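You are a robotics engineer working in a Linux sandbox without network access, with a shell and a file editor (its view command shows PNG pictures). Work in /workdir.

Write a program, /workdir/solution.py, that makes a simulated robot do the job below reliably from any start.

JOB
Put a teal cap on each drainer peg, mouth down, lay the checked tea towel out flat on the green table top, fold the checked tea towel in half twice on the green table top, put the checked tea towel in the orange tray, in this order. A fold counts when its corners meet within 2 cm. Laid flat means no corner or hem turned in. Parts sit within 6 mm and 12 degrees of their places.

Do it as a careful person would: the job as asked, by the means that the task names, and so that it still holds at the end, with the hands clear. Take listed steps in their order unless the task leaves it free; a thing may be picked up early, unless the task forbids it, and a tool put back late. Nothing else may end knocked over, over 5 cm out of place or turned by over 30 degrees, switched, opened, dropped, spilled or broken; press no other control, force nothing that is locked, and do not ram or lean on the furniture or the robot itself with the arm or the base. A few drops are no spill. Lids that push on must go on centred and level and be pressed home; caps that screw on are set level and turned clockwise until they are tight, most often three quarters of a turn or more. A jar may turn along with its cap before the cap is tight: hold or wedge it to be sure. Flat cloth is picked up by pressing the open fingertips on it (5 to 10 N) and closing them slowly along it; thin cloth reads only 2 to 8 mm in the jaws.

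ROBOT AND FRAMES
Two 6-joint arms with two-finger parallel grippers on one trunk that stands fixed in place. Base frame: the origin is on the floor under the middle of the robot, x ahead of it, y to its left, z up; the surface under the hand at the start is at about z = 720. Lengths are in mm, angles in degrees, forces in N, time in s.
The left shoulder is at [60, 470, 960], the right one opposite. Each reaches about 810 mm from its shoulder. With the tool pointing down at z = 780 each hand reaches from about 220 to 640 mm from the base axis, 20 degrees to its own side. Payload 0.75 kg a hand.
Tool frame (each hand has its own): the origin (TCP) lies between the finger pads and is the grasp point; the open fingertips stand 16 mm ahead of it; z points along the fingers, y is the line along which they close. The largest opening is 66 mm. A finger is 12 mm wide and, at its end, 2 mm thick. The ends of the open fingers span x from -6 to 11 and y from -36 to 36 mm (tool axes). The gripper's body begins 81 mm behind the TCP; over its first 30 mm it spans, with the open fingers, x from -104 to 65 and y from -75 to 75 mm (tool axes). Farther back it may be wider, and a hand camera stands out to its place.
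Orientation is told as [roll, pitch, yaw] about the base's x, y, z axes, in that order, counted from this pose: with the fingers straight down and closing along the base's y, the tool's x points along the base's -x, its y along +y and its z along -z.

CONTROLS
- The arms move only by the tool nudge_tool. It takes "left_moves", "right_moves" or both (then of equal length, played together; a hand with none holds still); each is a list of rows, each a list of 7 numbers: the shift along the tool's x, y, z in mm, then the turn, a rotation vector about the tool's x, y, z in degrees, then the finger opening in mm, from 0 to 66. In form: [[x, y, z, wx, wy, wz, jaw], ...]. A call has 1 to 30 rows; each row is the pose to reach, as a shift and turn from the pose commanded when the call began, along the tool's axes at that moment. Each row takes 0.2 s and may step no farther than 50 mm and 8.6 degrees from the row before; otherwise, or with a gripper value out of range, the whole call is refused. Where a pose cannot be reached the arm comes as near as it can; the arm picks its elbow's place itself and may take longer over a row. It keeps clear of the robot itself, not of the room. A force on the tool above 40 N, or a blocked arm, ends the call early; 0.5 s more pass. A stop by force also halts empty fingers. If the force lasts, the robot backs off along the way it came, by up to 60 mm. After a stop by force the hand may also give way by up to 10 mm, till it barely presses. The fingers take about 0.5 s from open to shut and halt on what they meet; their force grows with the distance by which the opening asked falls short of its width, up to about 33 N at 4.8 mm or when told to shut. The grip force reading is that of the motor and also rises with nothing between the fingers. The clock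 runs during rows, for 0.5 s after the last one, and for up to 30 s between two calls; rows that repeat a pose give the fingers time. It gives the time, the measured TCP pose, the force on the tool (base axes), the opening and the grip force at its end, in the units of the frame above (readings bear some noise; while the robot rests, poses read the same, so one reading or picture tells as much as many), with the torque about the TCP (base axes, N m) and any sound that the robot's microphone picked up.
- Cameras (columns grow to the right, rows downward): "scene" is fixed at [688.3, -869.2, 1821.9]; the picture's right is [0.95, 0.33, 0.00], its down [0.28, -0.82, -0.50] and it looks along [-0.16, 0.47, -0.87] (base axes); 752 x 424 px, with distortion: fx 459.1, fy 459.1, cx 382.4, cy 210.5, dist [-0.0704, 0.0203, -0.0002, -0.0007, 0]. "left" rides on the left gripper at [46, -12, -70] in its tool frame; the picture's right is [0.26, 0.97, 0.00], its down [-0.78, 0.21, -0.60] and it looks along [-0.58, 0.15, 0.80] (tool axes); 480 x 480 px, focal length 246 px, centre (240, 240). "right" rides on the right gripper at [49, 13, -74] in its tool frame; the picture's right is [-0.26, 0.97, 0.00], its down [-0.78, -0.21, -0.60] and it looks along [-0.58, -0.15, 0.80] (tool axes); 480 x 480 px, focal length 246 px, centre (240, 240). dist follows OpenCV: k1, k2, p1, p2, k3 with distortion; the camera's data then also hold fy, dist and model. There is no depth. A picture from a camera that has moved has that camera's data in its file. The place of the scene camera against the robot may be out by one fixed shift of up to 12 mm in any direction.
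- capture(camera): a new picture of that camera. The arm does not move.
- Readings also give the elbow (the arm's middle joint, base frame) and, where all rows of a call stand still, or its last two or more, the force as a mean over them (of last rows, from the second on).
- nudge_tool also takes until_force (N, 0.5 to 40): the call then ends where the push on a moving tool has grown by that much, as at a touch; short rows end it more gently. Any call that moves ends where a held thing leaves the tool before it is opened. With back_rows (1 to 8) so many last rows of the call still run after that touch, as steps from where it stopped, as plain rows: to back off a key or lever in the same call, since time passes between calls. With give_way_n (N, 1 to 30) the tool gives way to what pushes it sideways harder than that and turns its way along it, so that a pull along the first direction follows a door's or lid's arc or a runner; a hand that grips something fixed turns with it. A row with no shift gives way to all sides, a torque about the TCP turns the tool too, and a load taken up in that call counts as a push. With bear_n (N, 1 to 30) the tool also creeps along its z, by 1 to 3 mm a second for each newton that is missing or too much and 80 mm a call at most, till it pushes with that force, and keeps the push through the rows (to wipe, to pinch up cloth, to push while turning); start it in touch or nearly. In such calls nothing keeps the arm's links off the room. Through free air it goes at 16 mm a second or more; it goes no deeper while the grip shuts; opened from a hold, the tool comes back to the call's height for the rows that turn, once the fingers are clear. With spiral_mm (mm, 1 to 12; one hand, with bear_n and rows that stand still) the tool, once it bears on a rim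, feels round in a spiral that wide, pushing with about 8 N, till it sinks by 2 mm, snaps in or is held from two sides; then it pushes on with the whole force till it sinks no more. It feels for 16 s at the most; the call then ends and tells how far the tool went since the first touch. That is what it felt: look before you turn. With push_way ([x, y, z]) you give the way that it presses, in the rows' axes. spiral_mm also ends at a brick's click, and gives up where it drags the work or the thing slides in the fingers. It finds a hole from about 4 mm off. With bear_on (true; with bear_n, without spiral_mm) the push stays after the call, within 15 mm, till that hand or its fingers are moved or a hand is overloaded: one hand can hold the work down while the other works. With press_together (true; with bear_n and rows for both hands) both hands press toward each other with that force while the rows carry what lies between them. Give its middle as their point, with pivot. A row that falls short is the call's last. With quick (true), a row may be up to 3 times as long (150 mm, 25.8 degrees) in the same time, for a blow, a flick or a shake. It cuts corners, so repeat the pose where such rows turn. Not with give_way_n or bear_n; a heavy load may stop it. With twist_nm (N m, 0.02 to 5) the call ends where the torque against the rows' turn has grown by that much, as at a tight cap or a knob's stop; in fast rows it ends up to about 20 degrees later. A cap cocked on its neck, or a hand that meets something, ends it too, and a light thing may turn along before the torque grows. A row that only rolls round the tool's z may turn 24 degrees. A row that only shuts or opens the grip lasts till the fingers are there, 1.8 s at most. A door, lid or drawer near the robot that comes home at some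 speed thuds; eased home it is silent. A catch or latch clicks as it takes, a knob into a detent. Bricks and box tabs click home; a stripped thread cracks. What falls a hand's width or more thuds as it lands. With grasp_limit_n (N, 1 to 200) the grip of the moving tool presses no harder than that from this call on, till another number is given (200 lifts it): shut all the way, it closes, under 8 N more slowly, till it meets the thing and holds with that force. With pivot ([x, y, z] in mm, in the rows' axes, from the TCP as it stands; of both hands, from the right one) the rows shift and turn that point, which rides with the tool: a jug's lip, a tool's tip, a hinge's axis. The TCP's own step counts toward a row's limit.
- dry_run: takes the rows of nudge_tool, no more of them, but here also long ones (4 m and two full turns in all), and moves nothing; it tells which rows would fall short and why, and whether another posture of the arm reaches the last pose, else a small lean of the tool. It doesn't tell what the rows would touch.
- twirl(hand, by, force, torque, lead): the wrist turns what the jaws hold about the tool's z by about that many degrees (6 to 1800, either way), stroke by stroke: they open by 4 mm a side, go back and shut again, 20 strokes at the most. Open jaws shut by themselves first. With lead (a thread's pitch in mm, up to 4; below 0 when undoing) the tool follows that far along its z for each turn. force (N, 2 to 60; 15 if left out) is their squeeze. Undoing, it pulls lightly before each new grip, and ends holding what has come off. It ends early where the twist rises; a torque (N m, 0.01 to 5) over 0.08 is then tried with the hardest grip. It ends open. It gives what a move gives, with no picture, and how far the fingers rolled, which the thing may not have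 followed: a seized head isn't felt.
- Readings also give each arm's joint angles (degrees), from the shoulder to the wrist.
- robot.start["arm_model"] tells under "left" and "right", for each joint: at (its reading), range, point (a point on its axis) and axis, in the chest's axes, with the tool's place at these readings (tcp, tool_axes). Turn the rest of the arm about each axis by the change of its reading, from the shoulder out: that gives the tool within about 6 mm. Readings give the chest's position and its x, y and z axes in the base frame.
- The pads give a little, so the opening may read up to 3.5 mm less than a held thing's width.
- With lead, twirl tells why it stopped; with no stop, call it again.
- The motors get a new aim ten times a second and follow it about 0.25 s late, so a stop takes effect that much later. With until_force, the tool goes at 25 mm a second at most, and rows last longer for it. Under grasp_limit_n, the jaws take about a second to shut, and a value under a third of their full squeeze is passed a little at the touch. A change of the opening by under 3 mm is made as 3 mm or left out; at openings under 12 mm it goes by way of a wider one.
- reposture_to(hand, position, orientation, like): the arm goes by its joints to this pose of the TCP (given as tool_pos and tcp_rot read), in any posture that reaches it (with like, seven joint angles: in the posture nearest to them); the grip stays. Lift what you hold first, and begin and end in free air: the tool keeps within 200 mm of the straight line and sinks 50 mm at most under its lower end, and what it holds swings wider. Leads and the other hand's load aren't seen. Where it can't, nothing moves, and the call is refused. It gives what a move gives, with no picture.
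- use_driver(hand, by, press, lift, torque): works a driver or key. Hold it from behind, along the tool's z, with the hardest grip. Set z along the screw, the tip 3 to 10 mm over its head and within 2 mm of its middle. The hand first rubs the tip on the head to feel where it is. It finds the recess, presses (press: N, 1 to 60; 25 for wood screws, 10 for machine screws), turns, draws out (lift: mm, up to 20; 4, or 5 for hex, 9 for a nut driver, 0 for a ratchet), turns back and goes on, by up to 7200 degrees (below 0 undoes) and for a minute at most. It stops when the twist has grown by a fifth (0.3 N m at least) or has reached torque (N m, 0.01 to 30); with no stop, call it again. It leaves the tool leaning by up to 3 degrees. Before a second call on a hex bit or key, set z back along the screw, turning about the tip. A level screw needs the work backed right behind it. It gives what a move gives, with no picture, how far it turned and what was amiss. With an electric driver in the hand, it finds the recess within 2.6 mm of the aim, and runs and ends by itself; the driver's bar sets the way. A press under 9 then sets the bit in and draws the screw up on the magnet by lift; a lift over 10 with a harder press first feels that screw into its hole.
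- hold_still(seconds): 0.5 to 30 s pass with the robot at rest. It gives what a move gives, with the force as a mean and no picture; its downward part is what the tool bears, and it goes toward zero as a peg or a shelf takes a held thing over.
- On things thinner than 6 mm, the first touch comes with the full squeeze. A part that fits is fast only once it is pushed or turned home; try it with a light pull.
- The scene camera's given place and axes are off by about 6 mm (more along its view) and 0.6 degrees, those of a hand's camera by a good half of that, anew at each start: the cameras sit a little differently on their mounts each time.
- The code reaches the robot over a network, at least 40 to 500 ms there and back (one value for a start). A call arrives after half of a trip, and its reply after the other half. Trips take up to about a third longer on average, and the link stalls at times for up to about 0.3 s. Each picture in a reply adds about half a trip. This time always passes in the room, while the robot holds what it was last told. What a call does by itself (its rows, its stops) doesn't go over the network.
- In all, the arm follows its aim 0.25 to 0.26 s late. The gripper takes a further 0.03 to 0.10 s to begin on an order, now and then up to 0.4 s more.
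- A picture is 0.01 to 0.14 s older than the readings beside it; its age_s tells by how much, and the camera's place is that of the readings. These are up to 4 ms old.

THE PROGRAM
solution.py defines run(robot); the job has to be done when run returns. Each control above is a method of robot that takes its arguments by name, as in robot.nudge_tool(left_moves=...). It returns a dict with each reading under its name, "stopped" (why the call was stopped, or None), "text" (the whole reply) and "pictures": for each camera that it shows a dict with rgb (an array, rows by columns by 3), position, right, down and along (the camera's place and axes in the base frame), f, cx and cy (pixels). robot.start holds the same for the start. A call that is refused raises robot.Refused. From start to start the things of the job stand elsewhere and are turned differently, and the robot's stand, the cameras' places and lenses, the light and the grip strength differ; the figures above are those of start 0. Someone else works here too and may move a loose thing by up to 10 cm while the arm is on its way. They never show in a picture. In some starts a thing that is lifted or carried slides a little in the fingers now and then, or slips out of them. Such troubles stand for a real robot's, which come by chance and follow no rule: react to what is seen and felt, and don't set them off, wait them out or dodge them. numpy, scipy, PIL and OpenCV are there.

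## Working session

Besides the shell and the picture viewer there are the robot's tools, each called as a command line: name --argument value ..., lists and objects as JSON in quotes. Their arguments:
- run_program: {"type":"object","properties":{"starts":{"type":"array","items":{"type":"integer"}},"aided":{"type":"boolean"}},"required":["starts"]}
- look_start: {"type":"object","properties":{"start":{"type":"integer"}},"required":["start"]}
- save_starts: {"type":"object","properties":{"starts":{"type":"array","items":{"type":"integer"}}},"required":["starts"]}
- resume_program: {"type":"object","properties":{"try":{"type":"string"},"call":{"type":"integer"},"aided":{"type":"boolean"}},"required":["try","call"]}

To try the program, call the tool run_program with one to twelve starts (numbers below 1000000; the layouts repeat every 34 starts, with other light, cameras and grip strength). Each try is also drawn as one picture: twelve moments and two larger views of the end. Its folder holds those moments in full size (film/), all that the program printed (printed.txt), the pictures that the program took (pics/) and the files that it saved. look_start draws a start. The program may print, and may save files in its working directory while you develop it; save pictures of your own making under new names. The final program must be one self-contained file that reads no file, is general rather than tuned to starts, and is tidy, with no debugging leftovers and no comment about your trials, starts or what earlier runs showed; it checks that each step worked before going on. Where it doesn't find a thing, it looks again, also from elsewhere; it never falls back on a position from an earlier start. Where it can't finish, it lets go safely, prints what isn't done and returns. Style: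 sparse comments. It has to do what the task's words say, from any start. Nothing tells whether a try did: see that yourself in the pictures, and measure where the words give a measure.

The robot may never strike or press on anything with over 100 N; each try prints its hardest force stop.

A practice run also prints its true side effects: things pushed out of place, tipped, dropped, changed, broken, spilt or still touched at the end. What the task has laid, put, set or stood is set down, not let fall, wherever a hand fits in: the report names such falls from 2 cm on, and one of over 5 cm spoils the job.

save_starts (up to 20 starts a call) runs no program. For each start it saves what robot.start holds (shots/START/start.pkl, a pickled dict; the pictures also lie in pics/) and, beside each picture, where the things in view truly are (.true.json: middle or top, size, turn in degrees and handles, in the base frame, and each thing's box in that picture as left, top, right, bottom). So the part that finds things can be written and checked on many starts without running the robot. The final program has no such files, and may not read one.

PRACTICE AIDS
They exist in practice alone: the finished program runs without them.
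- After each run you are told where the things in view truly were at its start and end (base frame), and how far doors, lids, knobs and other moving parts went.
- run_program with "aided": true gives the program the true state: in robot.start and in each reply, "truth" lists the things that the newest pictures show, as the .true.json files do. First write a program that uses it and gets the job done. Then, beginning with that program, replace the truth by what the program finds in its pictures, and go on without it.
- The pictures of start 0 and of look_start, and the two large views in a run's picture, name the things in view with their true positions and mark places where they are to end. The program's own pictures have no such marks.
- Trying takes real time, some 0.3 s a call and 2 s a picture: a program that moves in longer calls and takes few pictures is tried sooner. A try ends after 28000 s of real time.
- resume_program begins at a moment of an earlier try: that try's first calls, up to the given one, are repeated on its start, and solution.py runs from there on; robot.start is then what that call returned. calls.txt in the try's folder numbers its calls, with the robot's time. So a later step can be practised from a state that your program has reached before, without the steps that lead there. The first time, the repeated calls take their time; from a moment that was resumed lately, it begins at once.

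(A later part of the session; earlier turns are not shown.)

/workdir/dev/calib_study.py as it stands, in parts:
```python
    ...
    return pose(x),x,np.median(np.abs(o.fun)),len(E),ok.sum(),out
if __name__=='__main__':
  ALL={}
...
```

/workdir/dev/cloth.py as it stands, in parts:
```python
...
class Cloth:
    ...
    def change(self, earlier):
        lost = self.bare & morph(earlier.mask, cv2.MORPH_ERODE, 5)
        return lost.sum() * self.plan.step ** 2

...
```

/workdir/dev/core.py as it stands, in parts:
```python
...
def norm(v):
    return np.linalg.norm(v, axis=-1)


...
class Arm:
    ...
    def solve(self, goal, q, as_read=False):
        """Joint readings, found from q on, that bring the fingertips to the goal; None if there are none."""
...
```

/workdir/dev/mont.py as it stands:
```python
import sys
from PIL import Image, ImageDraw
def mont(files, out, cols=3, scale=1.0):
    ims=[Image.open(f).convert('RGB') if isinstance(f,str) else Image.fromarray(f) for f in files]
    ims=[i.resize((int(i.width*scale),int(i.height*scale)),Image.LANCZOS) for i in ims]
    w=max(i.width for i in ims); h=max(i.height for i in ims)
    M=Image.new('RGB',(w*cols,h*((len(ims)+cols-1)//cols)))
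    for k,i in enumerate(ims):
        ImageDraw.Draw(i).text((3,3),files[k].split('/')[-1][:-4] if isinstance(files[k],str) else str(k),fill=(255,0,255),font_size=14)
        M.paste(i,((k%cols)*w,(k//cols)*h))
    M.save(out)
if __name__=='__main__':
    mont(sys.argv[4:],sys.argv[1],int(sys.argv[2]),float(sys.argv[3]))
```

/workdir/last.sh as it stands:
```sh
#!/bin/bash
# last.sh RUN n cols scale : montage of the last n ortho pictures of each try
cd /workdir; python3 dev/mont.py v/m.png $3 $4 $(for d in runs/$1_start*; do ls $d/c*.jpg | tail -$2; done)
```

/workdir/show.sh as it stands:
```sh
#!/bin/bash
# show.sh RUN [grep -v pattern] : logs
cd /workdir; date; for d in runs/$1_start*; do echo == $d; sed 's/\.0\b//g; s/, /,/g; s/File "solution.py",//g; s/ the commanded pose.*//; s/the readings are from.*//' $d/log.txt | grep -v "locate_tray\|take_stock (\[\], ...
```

View /workdir/v/m.png

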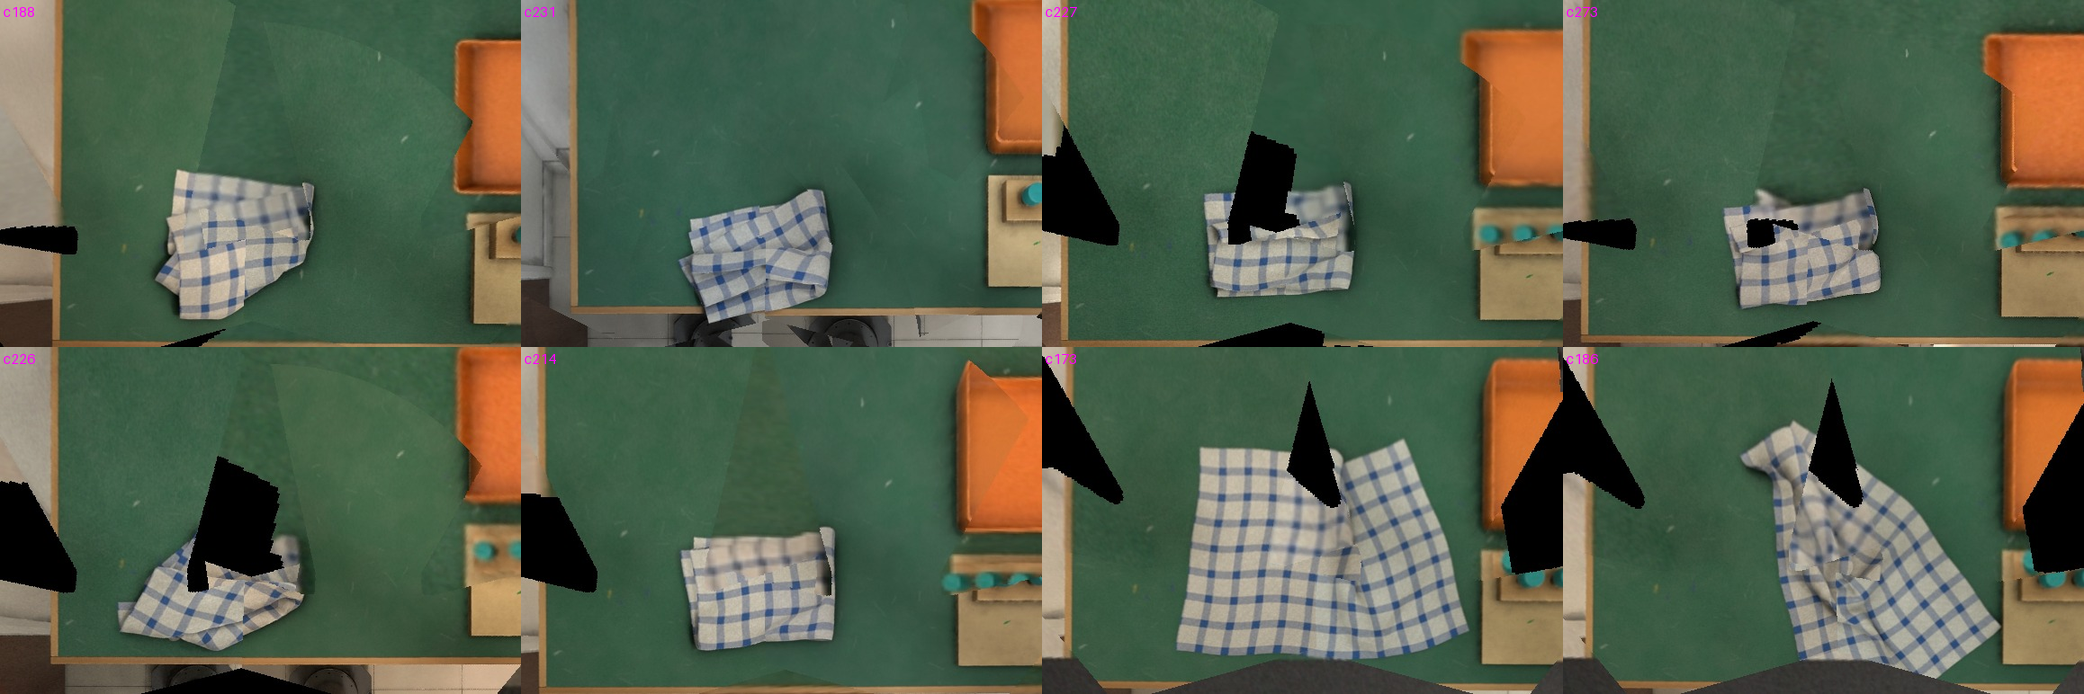

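```bash
cd /workdir
cat > dev/fem.py <<'EOF'
import numpy as np, scipy.sparse as sp, scipy.sparse.linalg as spl, itertools
from scipy.ndimage import gaussian_filter
class Sheet:
    def __init__(s, L, W, h=14):
        s.nx, s.ny = int(round(L/h)), int(round(W/h)); hx, hy = L/s.nx, W/s.ny; s.a = hx*hy
        X, Y = np.meshgrid(np.linspace(-L/2,L/2,s.nx+1), np.linspace(-W/2,W/2,s.ny+1), indexing='ij'); s.P = np.c_[X.ravel(),Y.ravel()]
        nu=.3; s.D = np.array([[1,nu,0],[nu,1,0],[0,0,(1-nu)/2]])/(1-nu*nu)
        def B(x,y):
            dN = np.array([[-(1-y),(1-y),(1+y),-(1+y)],[-(1-x),-(1+x),(1+x),(1-x)]])/2/np.array([[hx],[hy]])
            b=np.zeros((3,8)); b[0,::2]=dN[0]; b[1,1::2]=dN[1]; b[2,::2]=dN[1]; b[2,1::2]=dN[0]; return b
        k=sum(B(x,y).T@s.D@B(x,y) for x in (-.577,.577) for y in (-.577,.577))*s.a/4; s.B=B(0,0)
        I=np.arange(len(s.P)).reshape(X.shape); E=np.stack([I[:-1,:-1],I[1:,:-1],I[1:,1:],I[:-1,1:]],-1).reshape(-1,4)
        s.dof=np.stack([2*E,2*E+1],-1).reshape(-1,8); s.C=s.P[E].mean(1); s.w=np.bincount(E.ravel())*s.a/4
        K=sp.coo_matrix((np.tile(k.ravel(),len(E)),(np.repeat(s.dof,8,1).ravel(),np.tile(s.dof,8).ravel()))).tocsc()
        s.lu=spl.splu(K+1e-9*sp.eye(K.shape[0],format='csc'))
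    def fric(s, v, om):
        V=v+om*np.c_[-s.P[:,1],s.P[:,0]]; return -s.w[:,None]*V/np.sqrt((V**2).sum(1)+(15*om)**2+1e-12)[:,None]
    def stress(s, f, pts):
        u=s.lu.solve(f.ravel()); S=u[s.dof]@s.B.T@s.D
        S=np.stack([gaussian_filter(S[:,i].reshape(s.nx,s.ny),1.2,mode='nearest').ravel() for i in range(3)],1)
        m=(S[:,0]+S[:,1])/2-np.hypot((S[:,0]-S[:,1])/2,S[:,2])
        far=np.min([np.linalg.norm(s.C-p,axis=1) for p in pts],0)>60
        return -m[far].min(), s.C[far][m[far].argmin()].round()
    def blob(s,p):
        g=np.exp(-((s.P-p)**2).sum(1)/200); return g/g.sum()
    def two(s, a, b, v, om, T=0):
        f=s.fric(np.array(v,float),om); ga,gb=s.blob(a),s.blob(b); a,b=ga@s.P,gb@s.P
        F=-f.sum(0); M=-(s.P[:,0]*f[:,1]-s.P[:,1]*f[:,0]).sum(); d=(b-a)/np.linalg.norm(b-a); n=np.array([-d[1],d[0]])
        mid=(a+b)/2; c=(M-(mid[0]*F[1]-mid[1]*F[0]))/np.linalg.norm(b-a); t=(T*s.w.sum()+abs(F@d)/2)
        return s.stress(f+np.outer(ga,F/2-c*n-t*d)+np.outer(gb,F/2+c*n+t*d),[a,b])
    def one(s, a, way):
        from scipy.optimize import brentq
        g=s.blob(a); a=g@s.P; way=np.array(way,float)
        def ff(om): return s.fric(way-om*np.array([-a[1],a[0]]),om)
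        om=brentq(lambda om:((s.P-a)[:,0]*ff(om)[:,1]-(s.P-a)[:,1]*ff(om)[:,0]).sum(),-.05,.05)
        f=ff(om); return s.stress(f-np.outer(g,f.sum(0)),[a]), round(np.degrees(om)*100,1)
if __name__=='__main__':
    S=Sheet(463,316)
    print('pull mid',S.one([0,-133],[0,-1]),'short',S.one([206,0],[1,0]))
    for x in (-60,-100,-140,-200):
        for way in ([0,-1],[.4,-.9],[-.4,-.9]): print(x,way,S.one([x,-133],way))
    for T in (0,.1,.3): print('CW pure',T,S.two([95,-110],[-95,110],[0,0],-.01,T),'with shift end',S.two([95,-110],[-95,110],[1,0],-.01,T))
    def path(a,b,shift,ang,prof,T):
        out=[]
        for t in np.linspace(.05,.95,5):
            th=np.radians(ang*t); v=np.array(shift)*prof*t**(prof-1); c,s_=np.cos(th),np.sin(th)
            out.append(int(S.two(a,b,[c*v[0]+s_*v[1],-s_*v[0]+c*v[1]],np.radians(ang),T)[0]))
        return out
    print('CW old',path([95,-110],[-95,110],[-30,-50],-90,2,.1))
    for a,b in (([-95,-110],[95,110]),([-95,-133],[95,110]),([-130,-133],[130,110]),([-130,-133],[130,40]),([-130,-133],[150,0]),([-70,-133],[130,100]),([-130,-120],[160,100]),([-100,-133],[150,130])):
        print(a,b,[path(a,b,[-30,-160],90,p,.1) for p in (1,2)], path(a,b,[0,0],90,1,.1)[0])
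EOF
python3 dev/fem.py
```

```text
pull mid ((np.float64(285.7902608888421), array([  0., 151.])), np.float64(0.0)) short ((np.float64(150.85325024145152), array([98.,  0.])), np.float64(0.0))
-60 [0, -1] ((np.float64(225.0180462391907), array([-42., 151.])), np.float64(10.7))
-60 [0.4, -0.9] ((np.float64(156.95230542793834), array([  84., -151.])), np.float64(16.9))
-60 [-0.4, -0.9] ((np.float64(256.2540225293044), array([-42., 151.])), np.float64(0.1))
-100 [0, -1] ((np.float64(151.37712978689694), array([-70., 151.])), np.float64(14.1))
-100 [0.4, -0.9] ((np.float64(231.22016934632475), array([  42., -151.])), np.float64(17.1))
-100 [-0.4, -0.9] ((np.float64(199.81859742588844), array([-56., 151.])), np.float64(5.3))
-140 [0, -1] ((np.float64(117.96552906728118), array([-14., -27.])), np.float64(15.1))
-140 [0.4, -0.9] ((np.float64(323.45735118528825), array([   0., -151.])), np.float64(16.6))
-140 [-0.4, -0.9] ((np.float64(136.15024455205926), array([-84., 151.])), np.float64(8.1))
-200 [0, -1] ((np.float64(110.76048142161028), array([-70., -41.])), np.float64(14.6))
-200 [0.4, -0.9] ((np.float64(573.5848790269736), array([-112., -151.])), np.float64(15.5))
-200 [-0.4, -0.9] ((np.float64(82.51412936532179), array([-42., -14.])), np.float64(9.8))
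CW pure 0 (np.float64(294.70013188622806), array([-28., 124.])) with shift end (np.float64(408.57623115031845), array([  0., 151.]))
CW pure 0.1 (np.float64(265.6471793311972), array([   0., -151.])) with shift end (np.float64(385.0894595029081), array([  0., 151.]))
CW pure 0.3 (np.float64(222.75651137272732), array([ -14., -151.])) with shift end (np.float64(347.2871815219793), array([ 14., 151.]))
CW old [274, 296, 285, 240, 270]
[-95, -110] [95, 110] [[277, 199, 275, 345, 402], [271, 236, 275, 361, 422]] 265
[-95, -133] [95, 110] [[299, 203, 280, 356, 412], [393, 284, 280, 386, 458]] 399
[-130, -133] [130, 110] [[244, 140, 202, 302, 382], [321, 202, 202, 326, 434]] 328
[-130, -133] [130, 40] [[250, 179, 245, 309, 362], [304, 213, 245, 316, 387]] 311
[-130, -133] [150, 0] [[189, 206, 271, 334, 387], [274, 246, 271, 337, 406]] 285
[-70, -133] [130, 100] [[224, 285, 367, 434, 479], [315, 304, 367, 459, 508]] 323
[-130, -120] [160, 100] [[194, 126, 201, 299, 381], [224, 166, 201, 310, 413]] 247
[-100, -133] [150, 130] [[181, 294, 418, 524, 604], [401, 362, 418, 534, 630]] 419
```

```bash
cd /workdir && ls dev && wc -l dev/*.py && cat b.sh build.sh show.sh last.sh
```

```text
base0.py
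calib.pkl
calib2.py
calib_study.py
capdbg.py
caps.py
cloth.py
clothdbg.py
col.py
core.py
counter.txt
creep.py
crop.py
dbg.py
dbg2.py
e1.py
e10.py
e11.py
e12.py
e13.py
e2.py
e3.py
e4.py
e5.py
e6.py
e7.py
e8.py
e9.py
fake.py
fem.py
fing.py
fing2.py
fric.py
fric2.py
hunt.py
hunt2.py
lab2.py
ld.py
lookouts.py
main.py
mont.py
resume.txt
tr.py
traces.py
    33 dev/base0.py
    49 dev/calib2.py
    63 dev/calib_study.py
    23 dev/capdbg.py
   235 dev/caps.py
   270 dev/cloth.py
    17 dev/clothdbg.py
    27 dev/col.py
   714 dev/core.py
    12 dev/creep.py
     5 dev/crop.py
    81 dev/dbg.py
    44 dev/dbg2.py
    33 dev/e1.py
    38 dev/e10.py
    38 dev/e11.py
    47 dev/e12.py
    46 dev/e13.py
    16 dev/e2.py
    29 dev/e3.py
    26 dev/e4.py
    52 dev/e5.py
    58 dev/e6.py
    59 dev/e7.py
    35 dev/e8.py
    83 dev/e9.py
    30 dev/fake.py
    51 dev/fem.py
    17 dev/fing.py
    55 dev/fing2.py
    30 dev/fric.py
    17 dev/fric2.py
    15 dev/hunt.py
    30 dev/hunt2.py
   155 dev/lab2.py
    31 dev/ld.py
    17 dev/lookouts.py
    20 dev/main.py
    13 dev/mont.py
    11 dev/tr.py
    34 dev/traces.py
  2659 total
#!/bin/bash
cd /workdir; ./build.sh core.py caps.py cloth.py main.py dbg.py dbg2.py "$@" && python3 -c "
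import ast;ast.parse(open('/workdir/solution.py').read())" && python3 -m pyflakes solution.py 2>/dev/null | grep -v "redefinition\|imported but" | head
#!/bin/bash
cd /workdir/dev; cat "$@" > ../solution.py; python3 -m py_compile ../solution.py; date
#!/bin/bash
# show.sh RUN [grep -v pattern] : logs
cd /workdir; date; for d in runs/$1_start*; do echo == $d; sed 's/\.0\b//g; s/, /,/g; s/File "solution.py",//g; s/ the commanded pose.*//; s/the readings are from.*//' $d/log.txt | grep -v "locate_tray\|take_stock (\[\],0" | grep -v "${2:-zzzz}" | awk '!(/inspect/ && prev==$0) {print} {prev=$0}' | cut -c1-250; done
#!/bin/bash
# last.sh RUN n cols scale : montage of the last n ortho pictures of each try
cd /workdir; python3 dev/mont.py v/m.png $3 $4 $(for d in runs/$1_start*; do ls $d/c*.jpg | tail -$2; done)
```

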